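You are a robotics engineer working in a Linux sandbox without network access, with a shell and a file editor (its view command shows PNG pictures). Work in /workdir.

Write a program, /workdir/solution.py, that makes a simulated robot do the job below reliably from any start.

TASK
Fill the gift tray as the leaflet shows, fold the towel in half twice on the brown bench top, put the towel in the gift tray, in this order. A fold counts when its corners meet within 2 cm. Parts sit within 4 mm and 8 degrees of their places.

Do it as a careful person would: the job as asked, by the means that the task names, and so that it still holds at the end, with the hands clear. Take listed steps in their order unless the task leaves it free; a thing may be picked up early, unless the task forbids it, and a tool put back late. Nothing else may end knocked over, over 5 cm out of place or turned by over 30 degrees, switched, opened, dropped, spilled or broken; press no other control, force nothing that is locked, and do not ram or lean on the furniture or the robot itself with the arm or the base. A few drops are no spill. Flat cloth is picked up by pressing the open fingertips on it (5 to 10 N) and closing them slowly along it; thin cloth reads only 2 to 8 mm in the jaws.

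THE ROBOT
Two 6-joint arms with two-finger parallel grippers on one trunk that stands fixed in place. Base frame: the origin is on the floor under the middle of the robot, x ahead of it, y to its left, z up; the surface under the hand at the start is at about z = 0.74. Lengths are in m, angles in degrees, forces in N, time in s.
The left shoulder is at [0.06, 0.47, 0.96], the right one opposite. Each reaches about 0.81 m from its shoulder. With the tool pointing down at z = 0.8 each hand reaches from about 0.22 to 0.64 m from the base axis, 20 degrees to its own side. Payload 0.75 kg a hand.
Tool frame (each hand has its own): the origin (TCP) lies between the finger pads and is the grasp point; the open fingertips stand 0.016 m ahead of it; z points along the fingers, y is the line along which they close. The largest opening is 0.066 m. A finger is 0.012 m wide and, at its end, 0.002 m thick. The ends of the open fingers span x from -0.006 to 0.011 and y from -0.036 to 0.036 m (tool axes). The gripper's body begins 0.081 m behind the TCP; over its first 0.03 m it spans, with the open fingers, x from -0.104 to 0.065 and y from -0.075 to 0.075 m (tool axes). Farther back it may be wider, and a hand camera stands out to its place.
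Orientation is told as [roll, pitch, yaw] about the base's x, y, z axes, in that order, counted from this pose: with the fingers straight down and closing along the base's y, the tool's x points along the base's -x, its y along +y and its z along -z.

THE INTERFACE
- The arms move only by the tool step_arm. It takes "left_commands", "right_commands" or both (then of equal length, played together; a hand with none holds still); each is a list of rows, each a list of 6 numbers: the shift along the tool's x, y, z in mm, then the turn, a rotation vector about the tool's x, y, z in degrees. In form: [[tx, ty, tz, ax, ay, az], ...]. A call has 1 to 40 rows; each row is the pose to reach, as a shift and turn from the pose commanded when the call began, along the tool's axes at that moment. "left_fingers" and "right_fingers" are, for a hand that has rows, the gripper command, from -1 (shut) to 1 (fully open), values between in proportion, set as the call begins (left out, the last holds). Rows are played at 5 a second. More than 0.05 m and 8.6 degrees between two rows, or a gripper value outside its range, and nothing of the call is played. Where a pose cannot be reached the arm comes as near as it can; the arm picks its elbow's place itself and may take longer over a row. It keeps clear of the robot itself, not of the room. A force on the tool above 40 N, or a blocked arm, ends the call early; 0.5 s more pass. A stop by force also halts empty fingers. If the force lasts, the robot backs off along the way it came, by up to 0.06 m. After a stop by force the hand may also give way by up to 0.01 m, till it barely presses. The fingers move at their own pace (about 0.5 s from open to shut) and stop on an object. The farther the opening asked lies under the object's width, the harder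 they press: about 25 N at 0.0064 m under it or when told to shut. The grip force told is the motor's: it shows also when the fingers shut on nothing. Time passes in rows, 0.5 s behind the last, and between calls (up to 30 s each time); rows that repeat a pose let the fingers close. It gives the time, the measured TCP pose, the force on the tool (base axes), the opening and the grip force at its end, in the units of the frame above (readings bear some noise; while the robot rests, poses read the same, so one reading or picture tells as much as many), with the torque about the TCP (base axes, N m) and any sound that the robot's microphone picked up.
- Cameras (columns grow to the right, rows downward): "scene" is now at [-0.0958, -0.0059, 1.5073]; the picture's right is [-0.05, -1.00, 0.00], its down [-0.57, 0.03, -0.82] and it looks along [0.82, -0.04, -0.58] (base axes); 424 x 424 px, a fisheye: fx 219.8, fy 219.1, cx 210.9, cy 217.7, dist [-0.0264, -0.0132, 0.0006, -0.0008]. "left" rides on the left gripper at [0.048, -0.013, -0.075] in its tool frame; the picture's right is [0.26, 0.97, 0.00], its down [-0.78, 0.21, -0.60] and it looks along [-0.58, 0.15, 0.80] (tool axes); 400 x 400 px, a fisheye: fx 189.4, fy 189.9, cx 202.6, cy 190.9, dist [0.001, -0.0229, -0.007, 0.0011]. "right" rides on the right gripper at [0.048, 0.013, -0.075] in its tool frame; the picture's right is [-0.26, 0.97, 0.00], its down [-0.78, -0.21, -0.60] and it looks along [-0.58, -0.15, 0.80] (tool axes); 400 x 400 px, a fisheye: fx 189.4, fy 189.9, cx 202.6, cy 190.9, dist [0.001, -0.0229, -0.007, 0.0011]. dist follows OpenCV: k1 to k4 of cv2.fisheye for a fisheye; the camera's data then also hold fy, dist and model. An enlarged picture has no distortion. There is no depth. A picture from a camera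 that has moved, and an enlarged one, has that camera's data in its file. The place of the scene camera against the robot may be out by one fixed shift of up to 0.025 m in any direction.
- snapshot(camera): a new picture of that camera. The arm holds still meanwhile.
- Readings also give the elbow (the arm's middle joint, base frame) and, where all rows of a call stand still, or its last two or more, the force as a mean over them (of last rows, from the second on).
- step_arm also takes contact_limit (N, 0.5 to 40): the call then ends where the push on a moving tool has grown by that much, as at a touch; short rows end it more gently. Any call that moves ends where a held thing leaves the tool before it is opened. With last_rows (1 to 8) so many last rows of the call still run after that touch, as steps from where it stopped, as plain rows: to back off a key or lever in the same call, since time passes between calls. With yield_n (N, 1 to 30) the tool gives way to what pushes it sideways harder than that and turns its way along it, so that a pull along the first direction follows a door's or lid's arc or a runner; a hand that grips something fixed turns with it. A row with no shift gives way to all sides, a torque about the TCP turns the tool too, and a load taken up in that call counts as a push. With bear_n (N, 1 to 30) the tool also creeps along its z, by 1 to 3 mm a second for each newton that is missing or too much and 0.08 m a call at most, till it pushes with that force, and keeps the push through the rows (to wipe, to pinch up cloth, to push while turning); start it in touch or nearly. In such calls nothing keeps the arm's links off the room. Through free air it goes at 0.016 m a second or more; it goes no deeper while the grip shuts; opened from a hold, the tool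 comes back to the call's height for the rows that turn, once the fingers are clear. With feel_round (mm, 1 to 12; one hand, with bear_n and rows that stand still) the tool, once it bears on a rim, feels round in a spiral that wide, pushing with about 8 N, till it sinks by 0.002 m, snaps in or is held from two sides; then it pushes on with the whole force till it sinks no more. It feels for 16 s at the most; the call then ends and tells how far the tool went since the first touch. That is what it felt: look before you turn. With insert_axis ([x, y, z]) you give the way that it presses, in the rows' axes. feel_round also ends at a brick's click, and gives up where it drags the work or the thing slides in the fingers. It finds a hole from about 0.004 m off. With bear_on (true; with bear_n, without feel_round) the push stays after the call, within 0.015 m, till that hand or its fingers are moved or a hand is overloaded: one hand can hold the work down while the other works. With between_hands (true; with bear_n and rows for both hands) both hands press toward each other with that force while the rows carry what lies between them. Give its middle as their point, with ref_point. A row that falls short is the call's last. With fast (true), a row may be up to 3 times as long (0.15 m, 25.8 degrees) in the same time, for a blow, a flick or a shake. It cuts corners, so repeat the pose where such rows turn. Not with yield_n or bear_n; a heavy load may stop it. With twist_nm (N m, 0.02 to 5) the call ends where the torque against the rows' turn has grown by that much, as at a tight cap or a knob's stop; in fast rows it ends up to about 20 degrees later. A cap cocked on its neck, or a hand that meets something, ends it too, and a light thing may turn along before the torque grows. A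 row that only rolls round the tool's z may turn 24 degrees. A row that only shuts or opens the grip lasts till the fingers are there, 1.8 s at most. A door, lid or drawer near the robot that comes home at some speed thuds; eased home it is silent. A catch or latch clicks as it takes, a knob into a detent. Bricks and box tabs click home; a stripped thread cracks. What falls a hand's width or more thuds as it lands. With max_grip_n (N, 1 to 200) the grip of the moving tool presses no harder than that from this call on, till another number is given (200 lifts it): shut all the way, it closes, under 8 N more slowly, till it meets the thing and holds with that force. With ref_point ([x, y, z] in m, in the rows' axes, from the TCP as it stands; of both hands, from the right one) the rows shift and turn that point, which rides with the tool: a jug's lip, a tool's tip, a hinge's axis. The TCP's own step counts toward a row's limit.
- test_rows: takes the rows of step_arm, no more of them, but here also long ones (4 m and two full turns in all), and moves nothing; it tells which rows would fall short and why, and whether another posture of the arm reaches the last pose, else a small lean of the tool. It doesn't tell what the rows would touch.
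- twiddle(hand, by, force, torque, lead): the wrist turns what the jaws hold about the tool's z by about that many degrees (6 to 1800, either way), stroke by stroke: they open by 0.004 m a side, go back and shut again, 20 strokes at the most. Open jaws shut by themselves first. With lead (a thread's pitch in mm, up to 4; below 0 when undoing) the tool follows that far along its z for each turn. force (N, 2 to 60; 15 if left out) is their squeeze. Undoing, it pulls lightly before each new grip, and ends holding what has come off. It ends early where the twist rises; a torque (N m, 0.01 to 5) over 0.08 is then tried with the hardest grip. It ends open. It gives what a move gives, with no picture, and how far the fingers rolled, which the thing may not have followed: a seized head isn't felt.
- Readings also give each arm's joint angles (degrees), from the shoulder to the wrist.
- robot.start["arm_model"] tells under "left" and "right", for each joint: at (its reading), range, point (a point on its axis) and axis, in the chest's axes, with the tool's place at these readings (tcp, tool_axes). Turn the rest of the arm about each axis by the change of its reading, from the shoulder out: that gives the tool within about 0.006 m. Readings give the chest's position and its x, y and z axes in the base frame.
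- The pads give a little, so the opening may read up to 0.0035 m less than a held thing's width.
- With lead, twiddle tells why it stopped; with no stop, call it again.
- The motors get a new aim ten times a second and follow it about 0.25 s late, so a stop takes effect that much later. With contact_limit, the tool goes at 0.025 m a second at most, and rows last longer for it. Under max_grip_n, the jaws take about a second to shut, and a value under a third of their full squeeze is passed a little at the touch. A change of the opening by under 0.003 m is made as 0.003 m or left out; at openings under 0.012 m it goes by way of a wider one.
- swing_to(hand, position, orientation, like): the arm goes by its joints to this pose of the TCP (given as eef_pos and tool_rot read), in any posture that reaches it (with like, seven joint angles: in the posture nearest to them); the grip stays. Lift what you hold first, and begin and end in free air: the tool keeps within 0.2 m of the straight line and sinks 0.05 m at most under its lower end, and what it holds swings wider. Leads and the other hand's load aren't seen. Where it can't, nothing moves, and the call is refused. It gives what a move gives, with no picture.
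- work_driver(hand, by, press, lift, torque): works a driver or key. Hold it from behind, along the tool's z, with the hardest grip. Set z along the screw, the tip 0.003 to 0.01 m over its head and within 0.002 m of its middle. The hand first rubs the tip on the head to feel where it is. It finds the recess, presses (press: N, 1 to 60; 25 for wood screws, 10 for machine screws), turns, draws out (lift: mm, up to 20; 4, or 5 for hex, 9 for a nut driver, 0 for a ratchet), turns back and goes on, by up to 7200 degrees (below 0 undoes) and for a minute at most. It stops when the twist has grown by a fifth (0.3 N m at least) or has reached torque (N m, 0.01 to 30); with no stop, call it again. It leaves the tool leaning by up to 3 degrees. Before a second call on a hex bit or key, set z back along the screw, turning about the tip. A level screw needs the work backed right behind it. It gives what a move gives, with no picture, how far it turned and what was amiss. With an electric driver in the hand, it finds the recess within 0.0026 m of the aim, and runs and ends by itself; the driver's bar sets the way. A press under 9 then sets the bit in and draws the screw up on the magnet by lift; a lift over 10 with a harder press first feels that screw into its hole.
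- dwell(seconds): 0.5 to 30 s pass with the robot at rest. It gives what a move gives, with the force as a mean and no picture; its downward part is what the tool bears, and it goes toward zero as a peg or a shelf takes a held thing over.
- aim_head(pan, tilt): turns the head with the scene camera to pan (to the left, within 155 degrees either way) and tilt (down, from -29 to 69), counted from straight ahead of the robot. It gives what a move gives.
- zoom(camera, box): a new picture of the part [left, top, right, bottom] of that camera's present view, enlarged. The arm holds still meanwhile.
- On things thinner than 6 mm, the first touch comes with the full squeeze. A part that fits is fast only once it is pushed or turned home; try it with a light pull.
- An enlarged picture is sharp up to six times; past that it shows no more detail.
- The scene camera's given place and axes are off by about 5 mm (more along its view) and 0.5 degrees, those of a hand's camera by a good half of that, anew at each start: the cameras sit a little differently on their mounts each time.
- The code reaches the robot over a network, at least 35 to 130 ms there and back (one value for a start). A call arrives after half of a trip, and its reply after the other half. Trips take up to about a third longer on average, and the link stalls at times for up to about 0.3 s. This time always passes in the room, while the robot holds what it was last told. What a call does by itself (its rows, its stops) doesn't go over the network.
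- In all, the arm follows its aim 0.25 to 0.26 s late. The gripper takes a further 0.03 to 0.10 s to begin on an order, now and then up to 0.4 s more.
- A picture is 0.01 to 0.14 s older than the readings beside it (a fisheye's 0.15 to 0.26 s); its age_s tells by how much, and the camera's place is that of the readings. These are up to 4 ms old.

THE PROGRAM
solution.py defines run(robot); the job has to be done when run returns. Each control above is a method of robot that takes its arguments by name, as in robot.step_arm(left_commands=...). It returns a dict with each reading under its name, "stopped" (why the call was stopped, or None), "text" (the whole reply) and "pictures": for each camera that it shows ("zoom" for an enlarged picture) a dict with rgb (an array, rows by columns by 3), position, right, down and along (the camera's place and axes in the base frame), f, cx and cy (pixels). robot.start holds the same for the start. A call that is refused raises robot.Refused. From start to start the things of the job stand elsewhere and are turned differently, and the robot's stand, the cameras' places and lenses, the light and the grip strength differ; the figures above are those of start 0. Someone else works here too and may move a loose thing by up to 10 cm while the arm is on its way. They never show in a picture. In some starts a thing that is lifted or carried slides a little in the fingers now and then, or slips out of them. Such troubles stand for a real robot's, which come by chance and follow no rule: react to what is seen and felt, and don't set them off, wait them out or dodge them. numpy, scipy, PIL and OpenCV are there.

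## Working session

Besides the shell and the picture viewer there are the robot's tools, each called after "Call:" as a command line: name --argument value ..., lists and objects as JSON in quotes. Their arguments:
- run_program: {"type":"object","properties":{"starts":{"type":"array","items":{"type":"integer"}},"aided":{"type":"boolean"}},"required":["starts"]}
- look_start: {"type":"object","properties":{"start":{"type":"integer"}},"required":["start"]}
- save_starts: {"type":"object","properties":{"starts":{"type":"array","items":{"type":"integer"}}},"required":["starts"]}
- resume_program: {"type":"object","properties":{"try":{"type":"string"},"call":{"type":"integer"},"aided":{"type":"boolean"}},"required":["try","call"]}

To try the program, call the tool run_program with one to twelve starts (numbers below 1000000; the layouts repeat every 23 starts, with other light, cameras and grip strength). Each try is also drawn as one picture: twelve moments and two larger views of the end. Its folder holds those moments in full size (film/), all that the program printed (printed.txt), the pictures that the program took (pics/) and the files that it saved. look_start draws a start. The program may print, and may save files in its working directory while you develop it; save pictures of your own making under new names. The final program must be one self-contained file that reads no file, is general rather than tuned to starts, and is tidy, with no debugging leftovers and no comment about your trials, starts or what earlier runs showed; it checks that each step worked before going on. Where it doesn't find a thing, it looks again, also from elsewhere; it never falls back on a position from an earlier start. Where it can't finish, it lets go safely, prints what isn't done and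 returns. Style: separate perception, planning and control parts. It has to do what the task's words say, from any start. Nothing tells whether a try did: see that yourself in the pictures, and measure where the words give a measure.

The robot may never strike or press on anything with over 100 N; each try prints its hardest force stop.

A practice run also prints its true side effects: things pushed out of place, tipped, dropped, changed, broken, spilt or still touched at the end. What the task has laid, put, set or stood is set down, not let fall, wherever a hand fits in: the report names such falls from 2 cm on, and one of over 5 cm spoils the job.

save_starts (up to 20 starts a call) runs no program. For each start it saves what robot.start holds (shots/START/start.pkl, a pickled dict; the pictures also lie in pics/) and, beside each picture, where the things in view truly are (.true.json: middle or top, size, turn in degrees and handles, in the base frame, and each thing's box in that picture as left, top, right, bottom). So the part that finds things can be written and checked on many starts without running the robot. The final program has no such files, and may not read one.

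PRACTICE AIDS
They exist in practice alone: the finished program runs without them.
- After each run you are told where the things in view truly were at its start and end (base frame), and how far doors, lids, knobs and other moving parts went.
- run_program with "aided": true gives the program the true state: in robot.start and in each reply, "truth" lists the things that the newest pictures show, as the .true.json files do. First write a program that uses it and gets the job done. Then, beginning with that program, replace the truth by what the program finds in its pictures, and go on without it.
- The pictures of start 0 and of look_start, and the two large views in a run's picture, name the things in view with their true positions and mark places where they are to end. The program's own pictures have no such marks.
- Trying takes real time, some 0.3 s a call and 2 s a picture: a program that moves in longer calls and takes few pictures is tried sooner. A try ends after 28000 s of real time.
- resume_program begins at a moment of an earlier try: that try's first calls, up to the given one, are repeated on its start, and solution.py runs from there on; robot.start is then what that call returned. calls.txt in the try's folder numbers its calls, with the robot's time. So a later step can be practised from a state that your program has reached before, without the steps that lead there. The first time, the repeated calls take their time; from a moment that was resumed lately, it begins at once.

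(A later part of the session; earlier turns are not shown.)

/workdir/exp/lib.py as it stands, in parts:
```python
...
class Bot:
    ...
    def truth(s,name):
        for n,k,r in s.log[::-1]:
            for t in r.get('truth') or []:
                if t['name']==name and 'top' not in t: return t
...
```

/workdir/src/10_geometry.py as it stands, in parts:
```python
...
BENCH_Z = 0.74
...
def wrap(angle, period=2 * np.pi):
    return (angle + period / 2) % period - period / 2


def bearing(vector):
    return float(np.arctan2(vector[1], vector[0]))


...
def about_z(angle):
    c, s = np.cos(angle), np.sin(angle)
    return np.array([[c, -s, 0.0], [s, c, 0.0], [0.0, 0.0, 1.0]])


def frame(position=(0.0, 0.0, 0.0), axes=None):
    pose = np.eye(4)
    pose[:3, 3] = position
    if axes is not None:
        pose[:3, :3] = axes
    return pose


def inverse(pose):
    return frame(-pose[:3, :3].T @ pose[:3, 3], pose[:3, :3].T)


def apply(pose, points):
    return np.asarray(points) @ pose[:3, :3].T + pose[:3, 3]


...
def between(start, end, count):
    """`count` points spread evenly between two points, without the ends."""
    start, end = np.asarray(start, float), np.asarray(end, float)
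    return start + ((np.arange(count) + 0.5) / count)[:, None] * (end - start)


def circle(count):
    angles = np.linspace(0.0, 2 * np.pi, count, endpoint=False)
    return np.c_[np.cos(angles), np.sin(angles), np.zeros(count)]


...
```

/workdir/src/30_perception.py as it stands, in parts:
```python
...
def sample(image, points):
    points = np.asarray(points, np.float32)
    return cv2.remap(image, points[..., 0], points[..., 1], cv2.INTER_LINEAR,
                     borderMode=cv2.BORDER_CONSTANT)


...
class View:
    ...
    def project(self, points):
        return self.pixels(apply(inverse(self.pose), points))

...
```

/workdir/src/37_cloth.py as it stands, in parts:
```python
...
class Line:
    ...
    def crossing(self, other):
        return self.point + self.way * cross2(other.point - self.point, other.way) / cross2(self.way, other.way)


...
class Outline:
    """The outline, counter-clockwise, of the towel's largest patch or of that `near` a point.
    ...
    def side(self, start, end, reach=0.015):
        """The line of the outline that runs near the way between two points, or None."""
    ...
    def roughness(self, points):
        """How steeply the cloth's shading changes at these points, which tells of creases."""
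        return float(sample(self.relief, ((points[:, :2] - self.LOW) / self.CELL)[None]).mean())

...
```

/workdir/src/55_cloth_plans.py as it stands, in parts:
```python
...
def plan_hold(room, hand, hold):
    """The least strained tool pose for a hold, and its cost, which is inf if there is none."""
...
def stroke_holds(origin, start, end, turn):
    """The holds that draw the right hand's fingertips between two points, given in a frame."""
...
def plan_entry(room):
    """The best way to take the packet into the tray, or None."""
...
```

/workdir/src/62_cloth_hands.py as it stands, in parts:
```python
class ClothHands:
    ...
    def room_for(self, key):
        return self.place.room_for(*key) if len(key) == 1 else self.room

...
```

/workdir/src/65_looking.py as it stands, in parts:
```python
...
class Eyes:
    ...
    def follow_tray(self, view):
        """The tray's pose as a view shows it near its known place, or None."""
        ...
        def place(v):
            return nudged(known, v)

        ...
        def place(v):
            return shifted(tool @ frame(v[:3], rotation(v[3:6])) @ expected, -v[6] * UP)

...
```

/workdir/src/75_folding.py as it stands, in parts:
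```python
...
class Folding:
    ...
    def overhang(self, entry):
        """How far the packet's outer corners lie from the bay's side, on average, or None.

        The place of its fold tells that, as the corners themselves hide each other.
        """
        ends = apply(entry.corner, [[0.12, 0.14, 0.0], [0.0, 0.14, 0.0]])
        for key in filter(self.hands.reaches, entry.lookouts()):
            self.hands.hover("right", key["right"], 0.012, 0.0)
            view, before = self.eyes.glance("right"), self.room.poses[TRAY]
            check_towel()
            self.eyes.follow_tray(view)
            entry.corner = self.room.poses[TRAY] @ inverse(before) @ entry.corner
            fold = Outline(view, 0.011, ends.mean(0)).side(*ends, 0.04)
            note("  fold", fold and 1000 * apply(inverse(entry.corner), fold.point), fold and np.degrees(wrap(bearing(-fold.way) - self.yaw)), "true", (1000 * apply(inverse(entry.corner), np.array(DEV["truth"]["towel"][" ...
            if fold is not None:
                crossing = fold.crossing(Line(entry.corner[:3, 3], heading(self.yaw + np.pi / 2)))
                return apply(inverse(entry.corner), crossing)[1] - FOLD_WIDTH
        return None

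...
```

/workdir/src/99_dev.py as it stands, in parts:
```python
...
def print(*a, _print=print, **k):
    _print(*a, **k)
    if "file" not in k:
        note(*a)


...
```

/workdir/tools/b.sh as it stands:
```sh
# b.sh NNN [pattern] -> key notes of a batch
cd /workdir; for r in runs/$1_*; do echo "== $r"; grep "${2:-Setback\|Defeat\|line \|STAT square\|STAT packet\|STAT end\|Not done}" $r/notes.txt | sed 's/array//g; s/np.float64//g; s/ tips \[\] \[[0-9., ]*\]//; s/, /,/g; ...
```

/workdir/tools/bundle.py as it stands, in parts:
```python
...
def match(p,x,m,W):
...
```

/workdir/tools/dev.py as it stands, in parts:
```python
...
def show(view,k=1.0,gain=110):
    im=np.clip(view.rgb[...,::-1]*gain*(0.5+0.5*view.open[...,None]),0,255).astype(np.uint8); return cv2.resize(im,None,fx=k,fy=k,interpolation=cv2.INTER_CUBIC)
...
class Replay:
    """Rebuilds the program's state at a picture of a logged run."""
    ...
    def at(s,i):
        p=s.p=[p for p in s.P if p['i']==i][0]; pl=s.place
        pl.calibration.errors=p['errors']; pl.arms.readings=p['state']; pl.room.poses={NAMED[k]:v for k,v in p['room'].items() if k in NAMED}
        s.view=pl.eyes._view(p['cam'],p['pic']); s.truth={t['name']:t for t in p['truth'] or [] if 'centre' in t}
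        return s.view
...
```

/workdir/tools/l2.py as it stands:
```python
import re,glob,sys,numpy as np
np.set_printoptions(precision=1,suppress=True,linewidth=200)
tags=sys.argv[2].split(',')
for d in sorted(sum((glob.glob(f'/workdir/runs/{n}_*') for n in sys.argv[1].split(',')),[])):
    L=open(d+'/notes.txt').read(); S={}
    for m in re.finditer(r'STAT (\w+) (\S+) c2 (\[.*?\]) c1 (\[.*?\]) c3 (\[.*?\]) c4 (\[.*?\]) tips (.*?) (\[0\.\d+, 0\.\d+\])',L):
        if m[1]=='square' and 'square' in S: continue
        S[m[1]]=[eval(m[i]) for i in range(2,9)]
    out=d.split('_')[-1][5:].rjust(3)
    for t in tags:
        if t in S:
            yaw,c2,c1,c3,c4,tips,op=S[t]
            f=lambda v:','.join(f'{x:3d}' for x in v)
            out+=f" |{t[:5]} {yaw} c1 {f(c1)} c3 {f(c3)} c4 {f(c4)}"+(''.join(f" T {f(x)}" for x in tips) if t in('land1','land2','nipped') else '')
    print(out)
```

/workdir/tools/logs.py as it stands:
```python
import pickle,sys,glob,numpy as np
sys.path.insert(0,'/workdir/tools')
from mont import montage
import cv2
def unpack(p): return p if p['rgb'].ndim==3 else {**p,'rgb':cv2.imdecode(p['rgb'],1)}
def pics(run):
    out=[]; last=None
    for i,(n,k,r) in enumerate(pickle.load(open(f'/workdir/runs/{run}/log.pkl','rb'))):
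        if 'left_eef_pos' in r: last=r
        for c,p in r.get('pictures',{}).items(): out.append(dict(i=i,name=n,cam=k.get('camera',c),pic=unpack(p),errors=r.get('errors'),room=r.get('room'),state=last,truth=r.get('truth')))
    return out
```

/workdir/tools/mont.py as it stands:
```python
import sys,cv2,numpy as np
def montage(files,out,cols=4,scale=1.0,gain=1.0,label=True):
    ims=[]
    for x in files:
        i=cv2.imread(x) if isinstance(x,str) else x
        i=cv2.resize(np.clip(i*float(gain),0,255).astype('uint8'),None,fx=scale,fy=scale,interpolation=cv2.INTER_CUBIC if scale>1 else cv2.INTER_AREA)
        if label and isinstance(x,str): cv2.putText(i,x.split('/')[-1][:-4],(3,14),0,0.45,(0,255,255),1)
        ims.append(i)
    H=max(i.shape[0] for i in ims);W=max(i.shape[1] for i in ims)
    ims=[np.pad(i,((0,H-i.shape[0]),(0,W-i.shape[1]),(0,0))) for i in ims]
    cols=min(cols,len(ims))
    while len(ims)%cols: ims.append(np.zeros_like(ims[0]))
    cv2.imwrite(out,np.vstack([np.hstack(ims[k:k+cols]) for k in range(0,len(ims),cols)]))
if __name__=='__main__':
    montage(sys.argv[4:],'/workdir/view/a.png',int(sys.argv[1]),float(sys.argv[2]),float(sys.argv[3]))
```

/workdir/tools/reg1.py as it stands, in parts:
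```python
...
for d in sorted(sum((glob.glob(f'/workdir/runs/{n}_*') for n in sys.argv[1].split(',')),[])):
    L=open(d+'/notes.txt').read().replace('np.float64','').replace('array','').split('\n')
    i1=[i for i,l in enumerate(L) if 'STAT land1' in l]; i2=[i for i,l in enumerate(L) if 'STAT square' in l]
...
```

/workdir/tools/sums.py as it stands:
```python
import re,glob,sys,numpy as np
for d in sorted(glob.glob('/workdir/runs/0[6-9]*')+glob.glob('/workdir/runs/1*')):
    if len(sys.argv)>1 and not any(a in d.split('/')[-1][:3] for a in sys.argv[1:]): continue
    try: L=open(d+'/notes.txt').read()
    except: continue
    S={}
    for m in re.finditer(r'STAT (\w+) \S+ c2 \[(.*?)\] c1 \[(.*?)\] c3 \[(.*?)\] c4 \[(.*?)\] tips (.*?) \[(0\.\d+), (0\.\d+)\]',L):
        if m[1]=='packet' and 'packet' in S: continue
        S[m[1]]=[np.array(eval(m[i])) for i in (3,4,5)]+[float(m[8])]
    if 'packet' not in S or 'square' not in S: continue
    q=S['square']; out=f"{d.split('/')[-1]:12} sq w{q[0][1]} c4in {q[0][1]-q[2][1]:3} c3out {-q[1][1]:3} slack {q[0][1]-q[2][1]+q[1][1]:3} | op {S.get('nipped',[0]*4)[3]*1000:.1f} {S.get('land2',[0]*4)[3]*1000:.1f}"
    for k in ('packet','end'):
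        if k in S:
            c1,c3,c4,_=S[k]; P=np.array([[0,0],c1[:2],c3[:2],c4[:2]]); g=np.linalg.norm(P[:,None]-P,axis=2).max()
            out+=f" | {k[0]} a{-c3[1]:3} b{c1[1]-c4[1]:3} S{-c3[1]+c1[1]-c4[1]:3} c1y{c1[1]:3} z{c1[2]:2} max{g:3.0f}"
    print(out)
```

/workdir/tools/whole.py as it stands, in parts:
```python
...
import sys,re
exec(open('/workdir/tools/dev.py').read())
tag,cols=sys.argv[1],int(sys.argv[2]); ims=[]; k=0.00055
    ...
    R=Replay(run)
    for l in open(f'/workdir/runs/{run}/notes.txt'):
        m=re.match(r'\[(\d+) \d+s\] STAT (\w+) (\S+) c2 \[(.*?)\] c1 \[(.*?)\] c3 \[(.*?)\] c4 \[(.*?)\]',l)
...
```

```bash
cd /workdir; python3 tools/sums.py 096; python3 tools/l2.py 096 free,packet,in,end | sed 's/, */,/g; s/  */ /g'; grep -h "Setback" -B6 runs/096_start108/notes.txt | grep "Setback\|width\|held\|PLAN" | sed 's/np.float64//g; s/array//g' | cut -c1-150
```

```text
096_start100 sq w257 c4in   6 c3out   4 slack   2 | op 7.9 4.6 | p a  4 b 11 S 15 c1y  0 z29 max 16 | e a  1 b  8 S  9 c1y  1 z35 max 31
096_start103 sq w254 c4in   9 c3out   8 slack   1 | op 7.1 4.4 | p a  7 b 10 S 17 c1y  7 z23 max 15 | e a  7 b  5 S 12 c1y -2 z28 max 10
096_start104 sq w259 c4in  12 c3out   7 slack   5 | op 6.1 6.1 | p a  7 b 10 S 17 c1y  4 z22 max 23 | e a 11 b 12 S 23 c1y  1 z28 max 17
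096_start105 sq w256 c4in  11 c3out   5 slack   6 | op 4.3 4.3 | p a  5 b 18 S 23 c1y  9 z21 max 18 | e a 10 b 16 S 26 c1y  6 z27 max 16
096_start106 sq w257 c4in  13 c3out   6 slack   7 | op 6.3 3.8 | p a  8 b 16 S 24 c1y  5 z22 max 16 | e a 10 b  7 S 17 c1y -2 z30 max 11
096_start108 sq w256 c4in   6 c3out   1 slack   5 | op 7.4 7.0 | p a  1 b 18 S 19 c1y 11 z29 max 18 | e a  3 b 11 S 14 c1y  4 z32 max 11
096_start113 sq w256 c4in  17 c3out  12 slack   5 | op 4.6 3.8 | p a 11 b  5 S 16 c1y  1 z23 max 12 | e a  7 b  5 S 12 c1y -3 z36 max  9
096_start114 sq w255 c4in  15 c3out   8 slack   7 | op 7.0 4.4 | p a 10 b  6 S 16 c1y -1 z22 max 10 | e a 14 b  6 S 20 c1y -8 z26 max 14
096_start93  sq w256 c4in   5 c3out   1 slack   4 | op 7.2 6.7 | p a  1 b 20 S 21 c1y 12 z31 max 20 | e a  8 b 22 S 30 c1y 13 z35 max 22
096_start94  sq w258 c4in  21 c3out  13 slack   8 | op 6.2 4.7 | p a 13 b  1 S 14 c1y  1 z27 max 14 | e a 12 b  4 S 16 c1y -3 z41 max 12
096_start96  sq w256 c4in  13 c3out   6 slack   7 | op 6.8 6.5 | p a  7 b 14 S 21 c1y  6 z27 max 14 | e a  9 b  5 S 14 c1y -4 z32 max 10
096_start98  sq w257 c4in  15 c3out   6 slack   9 | op 4.6 4.2 | p a  8 b  4 S 12 c1y  3 z21 max 12 | e a 12 b  2 S 14 c1y -6 z32 max 14
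100 |free 67 c1 18,0,31 c3 -2,-3,10 c4 12,-9,20 |packe 71 c1 10,0,29 c3 -2,-4,9 c4 12,-11,20 |in 25 c1 26,3,37 c3 -2,10,14 c4 24,-8,21 |end 25 c1 26,1,35 c3 -3,-1,12 c4 27,-7,22
103 |free 67 c1 20,6,24 c3 1,-7,7 c4 7,-1,25 |packe 70 c1 6,7,23 c3 1,-7,7 c4 5,-3,20 |in 111 c1 2,2,26 c3 -3,-14,10 c4 4,-14,25 |end 111 c1 3,-2,28 c3 -1,-7,9 c4 7,-7,24
104 |free 70 c1 15,5,22 c3 -4,-8,8 c4 -2,-6,20 |packe 73 c1 16,4,22 c3 -4,-7,8 c4 -2,-6,20 |in -180 c1 5,3,28 c3 -1,-16,11 c4 -5,-11,22 |end -180 c1 7,1,28 c3 0,-11,10 c4 -5,-11,21
105 |free 66 c1 14,7,21 c3 1,-5,9 c4 4,-8,18 |packe 67 c1 1,9,21 c3 0,-5,9 c4 2,-9,16 |in 154 c1 -2,7,28 c3 -7,-12,10 c4 -3,-12,16 |end 154 c1 -4,6,27 c3 -6,-10,10 c4 -3,-10,16
106 |free 66 c1 17,4,24 c3 -1,-8,9 c4 5,-11,14 |packe 69 c1 4,5,22 c3 -1,-8,9 c4 5,-11,14 |in 114 c1 4,-2,26 c3 2,-14,10 c4 5,-18,17 |end 114 c1 5,-2,30 c3 2,-10,8 c4 6,-9,16
108 |free 69 c1 10,9,29 c3 3,-2,10 c4 6,-7,22 |packe 72 c1 5,11,29 c3 3,-1,10 c4 8,-7,22 |in 17 c1 6,5,33 c3 3,-4,11 c4 7,-12,23 |end 17 c1 7,4,32 c3 3,-3,11 c4 7,-7,23
113 |free 68 c1 9,0,25 c3 1,-11,7 c4 1,-5,17 |packe 72 c1 3,1,23 c3 1,-11,7 c4 1,-4,17 |in 169 c1 1,-3,27 c3 3,-19,7 c4 1,-10,18 |end 169 c1 3,-3,36 c3 4,-7,7 c4 3,-8,26
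114 |free 69 c1 12,-3,22 c3 3,-8,5 c4 2,-5,18 |packe 71 c1 6,-1,22 c3 2,-10,5 c4 2,-7,17 |in 167 c1 4,-7,25 c3 4,-16,7 c4 1,-14,16 |end 167 c1 5,-8,26 c3 3,-14,7 c4 2,-14,15
 93 |free 67 c1 10,11,32 c3 4,-1,10 c4 2,-8,16 |packe 71 c1 2,12,31 c3 3,-1,10 c4 4,-8,15 |in 175 c1 -1,14,35 c3 1,-8,13 c4 1,-10,19 |end 175 c1 0,13,35 c3 1,-8,13 c4 2,-9,19
 94 |free 61 c1 12,0,28 c3 4,-13,7 c4 -4,0,14 |packe 64 c1 0,1,27 c3 3,-13,7 c4 -3,0,15 |in -180 c1 0,-6,32 c3 3,-24,10 c4 0,-8,18 |end -180 c1 2,-3,41 c3 3,-12,8 c4 1,-7,28
 96 |free 67 c1 11,4,27 c3 -3,-7,9 c4 4,-8,22 |packe 68 c1 1,6,27 c3 -4,-7,9 c4 3,-8,22 |in 128 c1 4,2,32 c3 -1,-11,11 c4 3,-12,25 |end 128 c1 6,-4,32 c3 0,-9,10 c4 5,-9,25
 98 |free 67 c1 12,1,21 c3 -2,-8,7 c4 0,-1,17 |packe 70 c1 3,3,21 c3 -1,-8,7 c4 1,-1,16 |in 169 c1 5,-5,28 c3 9,-18,7 c4 2,-8,21 |end 169 c1 6,-6,32 c3 7,-12,7 c4 3,-8,26
[223 385s] width 0.039 0.04
[224 387s] Setback: the arm stopped in row 6 (right hand): the held thing left the tool; the commanded pose is now the measured one.
[227 391s] held conditioner bottle [(76, 122), (76, 122), (77, 123), (79, 123), (129, 132), (83, 124)] [  1.4   0.8   1.4 -25.1  -5.2   0.   17.3]
[228 397s] Setback: the arm stopped in row 26 (right hand): the held thing left the tool; the commanded pose is now the measured one.
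```

```bash
cd /workdir && sh tools/b.sh 096 "  fold \|overhang" 190 | sed 's/^\[[0-9]* [0-9]*s\] *//' | tr '\n' ' ' | sed 's/== runs/\n/g; s/fold \[[^]]*\]//g; s/overhang 0.0/ -> /g; s/true//g'; echo; sed -n '/STAT packet/,/STAT in/p' runs/096_start100/notes.txt | grep -v "sink\|towel \[" | sed 's/np.float64//g; s/array//g' | cut -c1-170;  python3 tools/crop.py scooped,lifted,land3,in 4 380 096_start100 096_start103
```

```text
/096_start100  10.3437  [[19,18,37],[-7,15,7],[-9,24,14],[17,7,21]]  -> 132  10.7112  [[18,6,35],[-8,5,7],[-10,4,12],[19,-2,22]]  -> 042 
/096_start103  2.5614  [[6,28,26],[4,26,7],[1,12,10],[9,12,25]]  -> 272  7.4331  [[3,1,28],[0,4,7],[-1,-3,9],[7,-3,24]]  ->  
/096_start104  6.5222  [[16,35,28],[11,32,7],[10,16,11],[6,21,22]]  -> 355  11.8198  [[7,9,28],[0,8,7],[0,-3,10],[-5,-3,21]]  -> 079 
/096_start105  5.1765  [[-9,32,28],[-7,26,7],[-14,13,10],[-10,14,16]]  -> 273  7.859  [[-16,13,27],[-12,7,7],[-19,-3,10],[-15,-3,16]]  -> 088 
/096_start106  2.3633  [[7,30,26],[3,32,7],[5,18,10],[8,14,17]]  -> 302  7.9408  [[4,6,30],[0,8,7],[2,-2,8],[6,-1,16]]  -> 036 
/096_start108  1.413  [[6,32,33],[1,27,7],[4,23,11],[8,16,23]]  -> 289  6.8692  [[5,11,32],[-1,6,7],[2,3,11],[6,-1,23]]  -> 053 
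/096_start113  -1.2475  [[0,27,27],[0,30,7],[2,12,7],[0,20,18]]  -> 285  6.389  [[0,4,36],[-3,6,7],[1,-1,7],[0,-1,26]] overhang -0.0013 
/096_start114  8.8391  [[14,18,25],[10,26,7],[14,10,7],[12,11,16]]  -> 2  12.3511  [[9,3,26],[5,11,7],[8,-3,7],[7,-3,15]]  -> 03 
/096_start93  3.4503  [[1,41,35],[2,27,7],[3,19,13],[3,17,19]]  -> 274  6.6862  [[-4,22,35],[-3,9,7],[-3,1,13],[-2,0,19]]  -> 068 
/096_start94  -4.2689  [[3,31,32],[3,37,7],[6,13,10],[3,29,18]]  -> 346  5.0933  [[2,6,41],[0,9,7],[3,-3,8],[1,2,28]]  -> 003 
/096_start96  3.1526  [[15,28,32],[11,27,7],[10,16,11],[14,14,25]]  -> 292  9.1362  [[14,2,32],[8,5,7],[8,-4,10],[13,-4,25]]  -> 008 
/096_start98  3.9721  [[12,23,28],[6,28,7],[15,11,7],[8,20,21]]  -> 273  8.825  [[10,2,32],[3,8,7],[11,-3,7],[6,1,26]]  -> 035 
[329 642s] STAT packet 71 c2 [522, -74, 3] c1 [10, 0, 29] c3 [-2, -4, 9] c4 [12, -11, 20] tips [] [0.033, 0.0117] gaps [11, 4, 10, 16, 13, 16]
[330 642s] find tray (249, 266, ([ 16.5,   8.2, -20.9, -16.2,  -2.3,  -5.7]))
[330 642s] entry [ 434.9 -573.1] 39.1767
[333 652s] corner stack right [536.3 -84. ] [531.6 -81.6]
[338 662s]   pressed right -1.5064 [-0.9 -1.9 -1.1] tilt 31.5826 reach 16.7891
[343 673s]   pinched right 0.0099
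[346 675s] STAT scooped 71 c2 [509, -27, 13] c1 [3, -19, 55] c3 [-2, -5, 22] c4 [0, -23, 49] tips [[3, 2, 9]] [0.033, 0.0097] gaps [6, 5, 19, 19, 15, 23]
[347 679s]   at [(15, 0.0095, [510, 6, 140])]
[348 679s] STAT lifted 71 c2 [511, 2, 143] c1 [5, -23, 183] c3 [-1, -6, 152] c4 [2, -27, 177] tips [[3, 3, 140]] [0.033, 0.0095] gaps [5, 6, 23, 21, 18, 27]
[349 685s]   at [(19, 0.0092, [512, 7, 384])]
[351 696s]   at [(22, 0.0092, [667, -383, 258])]
[352 696s] STAT carried 25 c2 [664, -385, 265] c1 [23, 8, 301] c3 [2, 1, 275] c4 [19, -2, 303] tips [] [0.033, 0.0092] gaps [11, 2, 24, 17, 22, 19]
[354 707s]   at [(20, 0.0092, [437, -573, 18])]
[355 707s] STAT land3 25 c2 [434, -575, 23] c1 [28, -16, 53] c3 [4, -5, 33] c4 [23, -22, 57] tips [[4, 1, 18]] [0.033, 0.0092] gaps [7, 7, 32, 25, 26, 32]
[358 713s]   at [(30, 0.0332, [428, -587, 104])]
[359 713s] STAT in 25 c2 [399, -638, 7] c1 [26, 3, 37] c3 [-2, 10, 14] c4 [24, -8, 21] tips [[48, 34, 104]] [0.033, 0.0332] gaps [11, 10, 26, 31, 29, 25]
```

View /workdir/view/a.png

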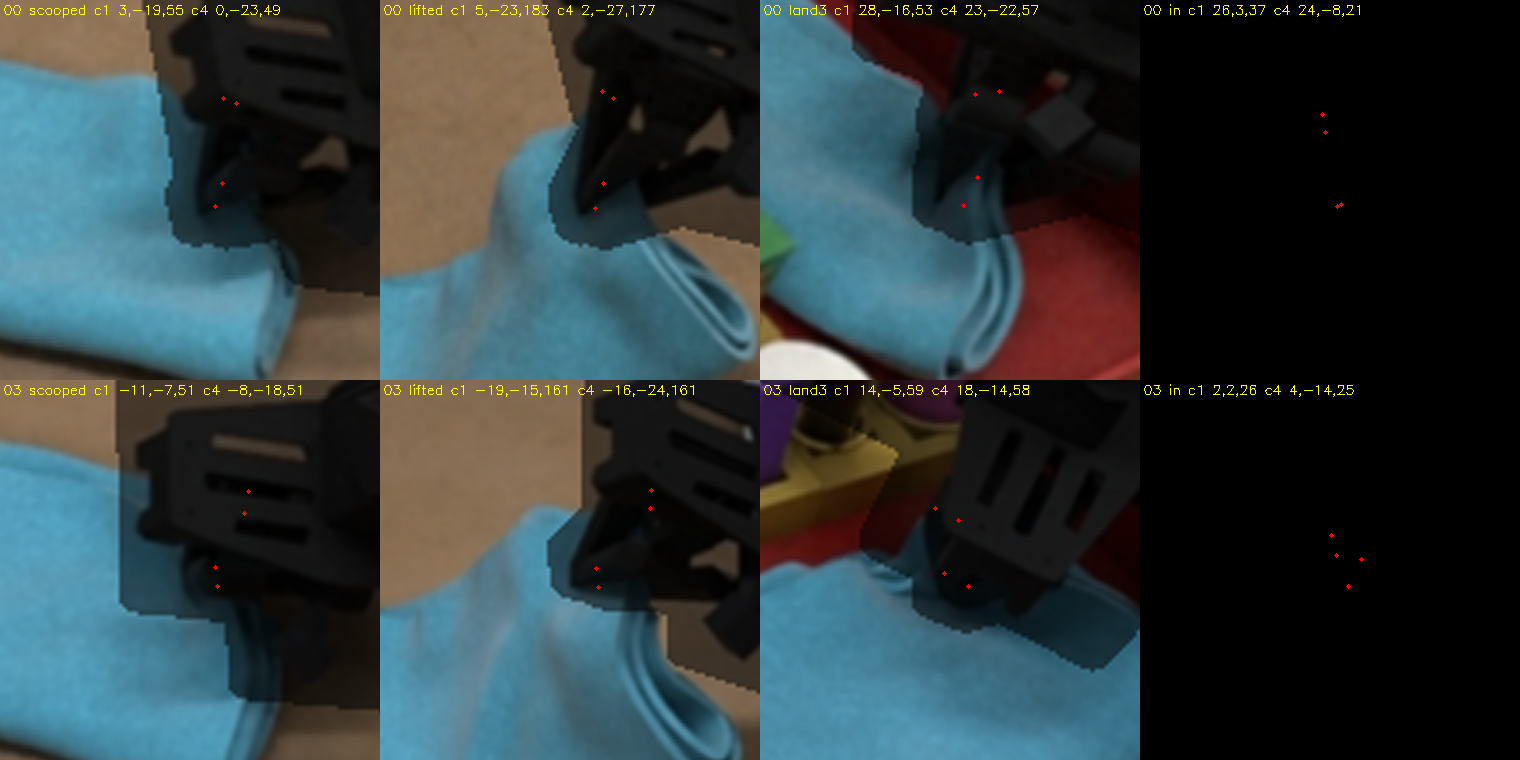

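```bash
cd /workdir && cat > tools/look3.py <<'EOF'
# rectified hand-camera views of the packet in the tray at the last lookout
import sys,re
exec(open('/workdir/tools/dev.py').read())
ims=[]
for run in sys.argv[2:]:
    R=Replay(run); L=open(f'/workdir/runs/{run}/notes.txt').read().split('\n')
    l=[l for l in L if '  fold ' in l][int(sys.argv[1])]; i=int(re.match(r'\[(\d+)',l)[1]); v=R.at(i); room=R.place.room; room.bench_edge=.2
    e=plan_entry(room); C=np.array(R.truth['towel']['own_corners'])
    xs=np.arange(-0.05,0.30,0.001); ys=np.arange(0.19,-0.03,-0.001)
    g=apply(e.corner,np.stack(np.broadcast_arrays(xs,ys[:,None],0.018),-1).reshape(-1,3)).reshape(len(ys),len(xs),3)
    im=cv2.resize(sample(show(v),v.project(g)),None,fx=1.4,fy=1.4)
    for c in apply(inverse(e.corner),C): cv2.circle(im,(int((c[0]+.05)*1400),int((.19-c[1])*1400)),2,(0,0,255),-1)
    eye=apply(inverse(e.corner),v.eye)*1000
    cv2.putText(im,f"{run[-3:]} eye {eye.round()}",(3,14),0,.45,(0,255,255),1); ims.append(im)
while len(ims)%3: ims.append(ims[0]*0)
cv2.imwrite('/workdir/view/a.png',np.vstack([np.hstack(ims[i:i+3]) for i in range(0,len(ims),3)]))
EOF
python3 tools/look3.py -1 096_start100 095_start69 095_start79 095_start81 096_start103 096_start93 096_start104 096_start105 096_start98
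```

```text
(no output)
```

View /workdir/view/a.png

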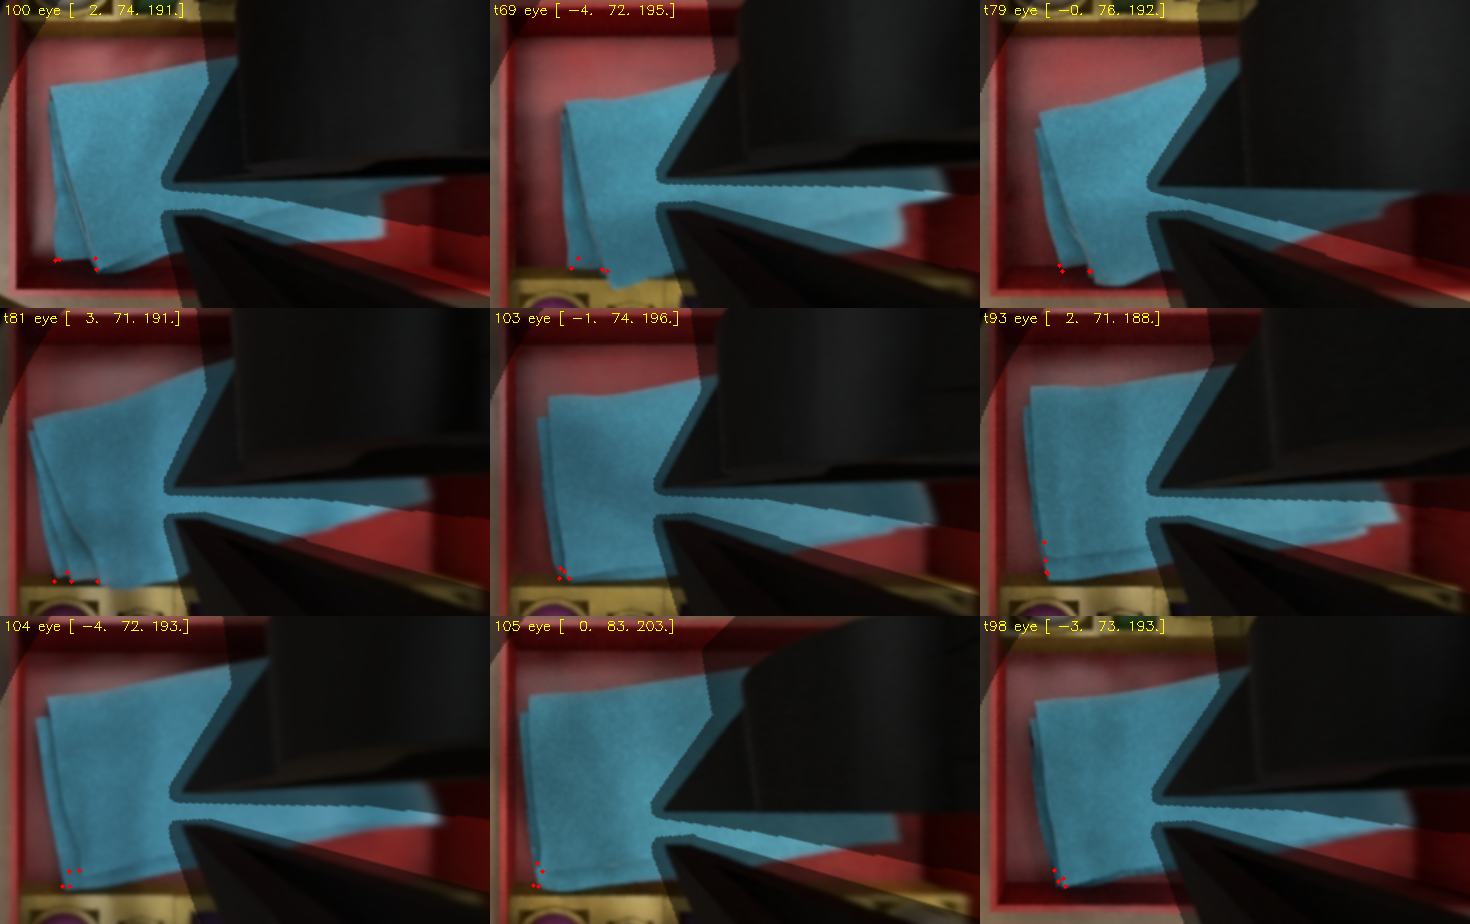

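```bash
cd /workdir && cat > /tmp/t3.py <<'EOF'
import sys,re
exec(open('/workdir/tools/dev.py').read())
for run in ('096_start104','095_start81'):
    R=Replay(run); L=open(f'/workdir/runs/{run}/notes.txt').read().split('\n')
    l=[l for l in L if 'STAT free' in l][-1]; i=int(re.match(r'\[(\d+)',l)[1]); v=R.at(i); room=R.place.room; room.bench_edge=.155
    m=re.search(r'free (\d+) c2 \[(.*?)\]',l); yaw=np.radians(int(m[1])); c=np.array(eval(m[2]))/1000*[1,1,0]+[0,0,BENCH_Z]+about_z(yaw)@[0,-0.007,0]
    o=frame(c,about_z(yaw)); rm=R.place.room_for('right')
    for turn in (-90,-65,-40,-15,10):
        keys=stroke_holds(o,[0.057,0.028,0.015],[0.035,0.026,0.015],turn)
        print(run,turn,[round(float(plan_hold(rm,'right',k['right'])[1]),1) for k in keys],[round(float(plan_hold(room,'right',k['right'])[1]),1) for k in keys[2:4]])
EOF
python3 /tmp/t3.py
cat > /tmp/t4.py <<'EOF'
import sys,re
exec(open('/workdir/tools/dev.py').read())
for run in sorted(glob.glob('/workdir/runs/09[56]_*')):
    run=run.split('/')[-1]; R=Replay(run); L=open(f'/workdir/runs/{run}/notes.txt').read().split('\n')
    F=[l for l in L if '  fold ' in l]
    for l in (F[0],F[-1]):
        i=int(re.match(r'\[(\d+)',l)[1]); v=R.at(i); room=R.place.room; room.bench_edge=.2; R.place.eyes.follow_tray.__func__.__globals__['note']=lambda *a:None; R.place.eyes.follow_tray(v)
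        e=plan_entry(room); T=np.array(eval(l.split('true')[1]))
        o=Outline(v,0.011,apply(e.corner,[0.04,0.07,0]))
        end=o.side(*apply(e.corner,[[0,0.11,0],[0,0.03,0]]),0.04); fold=o.side(*apply(e.corner,[[0.12,0.14,0],[0,0.14,0]]),0.04)
        if end is None or fold is None: print(run,'none'); continue
        apex=end.crossing(fold); loose=apex+0.123*end.way
        sc=[o.roughness(between(apex+0.005*end.inward,loose+d*end.inward,40)[18:35]) for d in np.arange(0.008,0.05,0.003)]
        print(run[-3:],'dx',T[0,0]-min(T[1:3,0]),T[3,0]-min(T[1:3,0]),'x',min(T[1:3,0]),round(1000*apply(inverse(e.corner),loose)[0]),'skew',round(np.degrees(wrap(bearing(fold.way)-bearing(end.way)+np.pi/2))),np.round(sc).astype(int))
EOF
python3 /tmp/t4.py
```

```text
096_start104 -90 [1.2, inf, inf, 2.6, 0.4, 0.2] [inf, 2.6]
096_start104 -65 [1.2, inf, inf, 2.3, 0.3, 0.2] [inf, 2.3]
096_start104 -40 [1.1, inf, inf, 2.3, 0.3, 0.2] [inf, 2.3]
096_start104 -15 [1.1, inf, inf, 2.3, 0.3, 0.2] [inf, 2.3]
096_start104 10 [1.1, inf, inf, 2.3, 0.3, 0.2] [inf, 2.3]
095_start81 -90 [0.4, inf, inf, 0.6, 0.3, 0.1] [inf, 0.6]
095_start81 -65 [0.3, inf, inf, 0.4, 0.2, 0.1] [inf, 0.4]
095_start81 -40 [0.3, inf, inf, 0.4, 0.2, 0.1] [inf, 0.4]
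095_start81 -15 [0.3, inf, inf, 0.4, 0.2, 0.1] [inf, 0.4]
095_start81 10 [0.3, inf, inf, 0.4, 0.2, 0.1] [inf, 0.4]
t69 dx 21 20 x 6 4 skew 3 [21 22 13 14 33 42 35 21 12  7  6  5  5  6]
t69 dx 25 22 x 9 4 skew 8 [14 14 11 12 19 28 31 24 15  9  7  6  6  6]
t72 dx 4 6 x 4 3 skew -6 [31 25 17 11  8  6  5  5  4  4  4  4  5  5]
t72 dx 10 21 x 4 1 skew 5 [33 30 25 16  7  3  3  4  4  3  3  3  3  3]
t74 dx 2 6 x 3 0 skew -2 [ 3  2  2  1  1  2  3  6  8 11 14 15 15 14]
t74 dx 4 7 x 5 3 skew -4 [3 2 1 1 2 2 2 2 2 2 3 4 6 8]
t76 dx -4 -7 x 1 -8 skew -2 [11  5  2  2  1  1  1  2  2  3  3  4  5  7]
t76 dx -1 -4 x 0 -8 skew -2 [11  5  3  3  2  2  2  2  2  3  3  3  3  3]
t78 dx 5 2 x 2 4 skew -4 [26 15  7  5  6  7  8  9 10 10  9  8  6  6]
t78 dx 7 4 x 7 6 skew 3 [37 23 11  6  5  6  8  8  8  8  8  8  7  7]
t79 dx 20 24 x 3 2 skew 0 [19 13 10 29 41 37 23 13  7  5  5  5  5  4]
t79 dx 23 22 x 6 3 skew 9 [25 16 14 14 20 27 32 27 17  9  5  5  5  6]
t81 dx 29 9 x -10 -13 skew 7 [10  8 11 16 16 12 12 21 23 17  9  5  4  4]
t81 dx 31 12 x -11 -13 skew 12 [13 11 11 14 18 19 18 16 16 17 20 20 15 10]
t84 dx 7 4 x -4 -8 skew 3 [22 22 15  7  3  2  3  3  4  5  6  6  5  5]
t84 dx 11 5 x -7 -13 skew 7 [25 26 27 18  7  6  9 10  9  8  7  7  7  7]
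t86 dx 7 10 x 14 10 skew -7 [40 37 26 16 10  7  6  5  5  5  4  4  4  3]
t86 dx 7 8 x 18 3 skew 8 [38 29 22 19 14  7  3  2  2  3  3  4  4  5]
t87 dx 9 12 x 12 17 skew -11 [11  5  3  2  2  3  4  6  7  8  9 11 15 20]
t87 dx 10 9 x 15 15 skew -8 [11  4  3  3  3  4  7 13 18 21 24 24 25 25]
t88 dx 2 3 x 0 -2 skew -3 [26 19 10  5  3  3  5  6  7  7  7  7  6  5]
t88 dx 9 6 x -2 -4 skew 5 [23 27 20  8  6 10 12 11 10  7  6  5  5  6]
t89 dx -1 3 x 3 1 skew -4 [12  5  3  3  3  3  3  3  3  3  3  3  3  3]
t89 dx 2 7 x 7 2 skew 3 [39 15  5  3  3  2  2  2  2  3  2  2  3  3]
096_start100 none
096_start100 none
103 dx 5 8 x 1 -1 skew -2 [27 28 20 11  6  4  4  4  4  4  4  5  5  5]
103 dx 4 8 x -1 -6 skew 2 [31 35 27 15  7  4  4  4  4  4  4  5  5  5]
104 dx 6 -4 x 10 2 skew -4 [ 8  6 16 26 24 15  9  6  4  3  3  3  3  3]
104 dx 7 -5 x 0 -8 skew 3 [15 12  9 12 13  9  7  7  7  6  5  5  5  5]
105 dx 5 4 x -14 -13 skew 1 [34 23 12  6  4  4  4  5  5  6  6  5  4  4]
105 dx 3 4 x -19 -20 skew 2 [34 21  9  4  3  3  4  3  3  4  4  4  5  4]
106 dx 4 5 x 3 0 skew -3 [36 31 19 10  5  4  3  3  3  3  4  4  5  6]
106 dx 4 6 x 0 -7 skew 3 [40 38 25 12  5  3  3  3  3  3  3  4  4  4]
108 dx 5 7 x 1 2 skew -4 [23 11  7  6  7  7  6  6  6  5  5  6  6  6]
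108 dx 6 7 x -1 -3 skew 2 [23 12  7  7  7  7  7  6  6  6  6  6  6  6]
113 dx 0 0 x 0 -1 skew -5 [38 19  9  6  5  4  4  4  3  4  5  5  6  7]
113 dx 3 3 x -3 -6 skew 1 [30 12  5  4  6  8  8  7  6  6  7  6  5  4]
114 dx 4 2 x 10 4 skew 0 [45 25 10  4  2  2  3  5  5  5  5  5  5  5]
114 dx 4 2 x 5 -4 skew 5 [48 35 19  9  5  2  3  4  6  6  5  3  3  4]
t93 dx -1 1 x 2 -3 skew -4 [41 25 15 10  6  5  4  3  4  3  3  2  2  2]
t93 dx -1 1 x -3 -10 skew 1 [28 11  3  2  4  6  7  8  9  8  7  6  5  4]
t94 dx 0 0 x 3 3 skew -5 [23 10  6  5  6  6  5  6  7  6  5  4  4  4]
t94 dx 2 1 x 0 -5 skew 5 [21  8  4  4  3  3  5  7  9  9  8  6  6  7]
t96 dx 5 4 x 10 3 skew -2 [23 33 33 22 12  6  4  3  3  3  2  2  2  2]
t96 dx 6 5 x 8 -2 skew 3 [22 29 32 24 13  6  3  3  2  3  3  4  4  4]
t98 dx 6 2 x 6 4 skew -4 [54 48 31 17  9  6  5  5  6  7  7  7  7  6]
t98 dx 7 3 x 3 -4 skew 3 [45 52 42 24 12  7  4  3  4  4  4  3  4  4]
```

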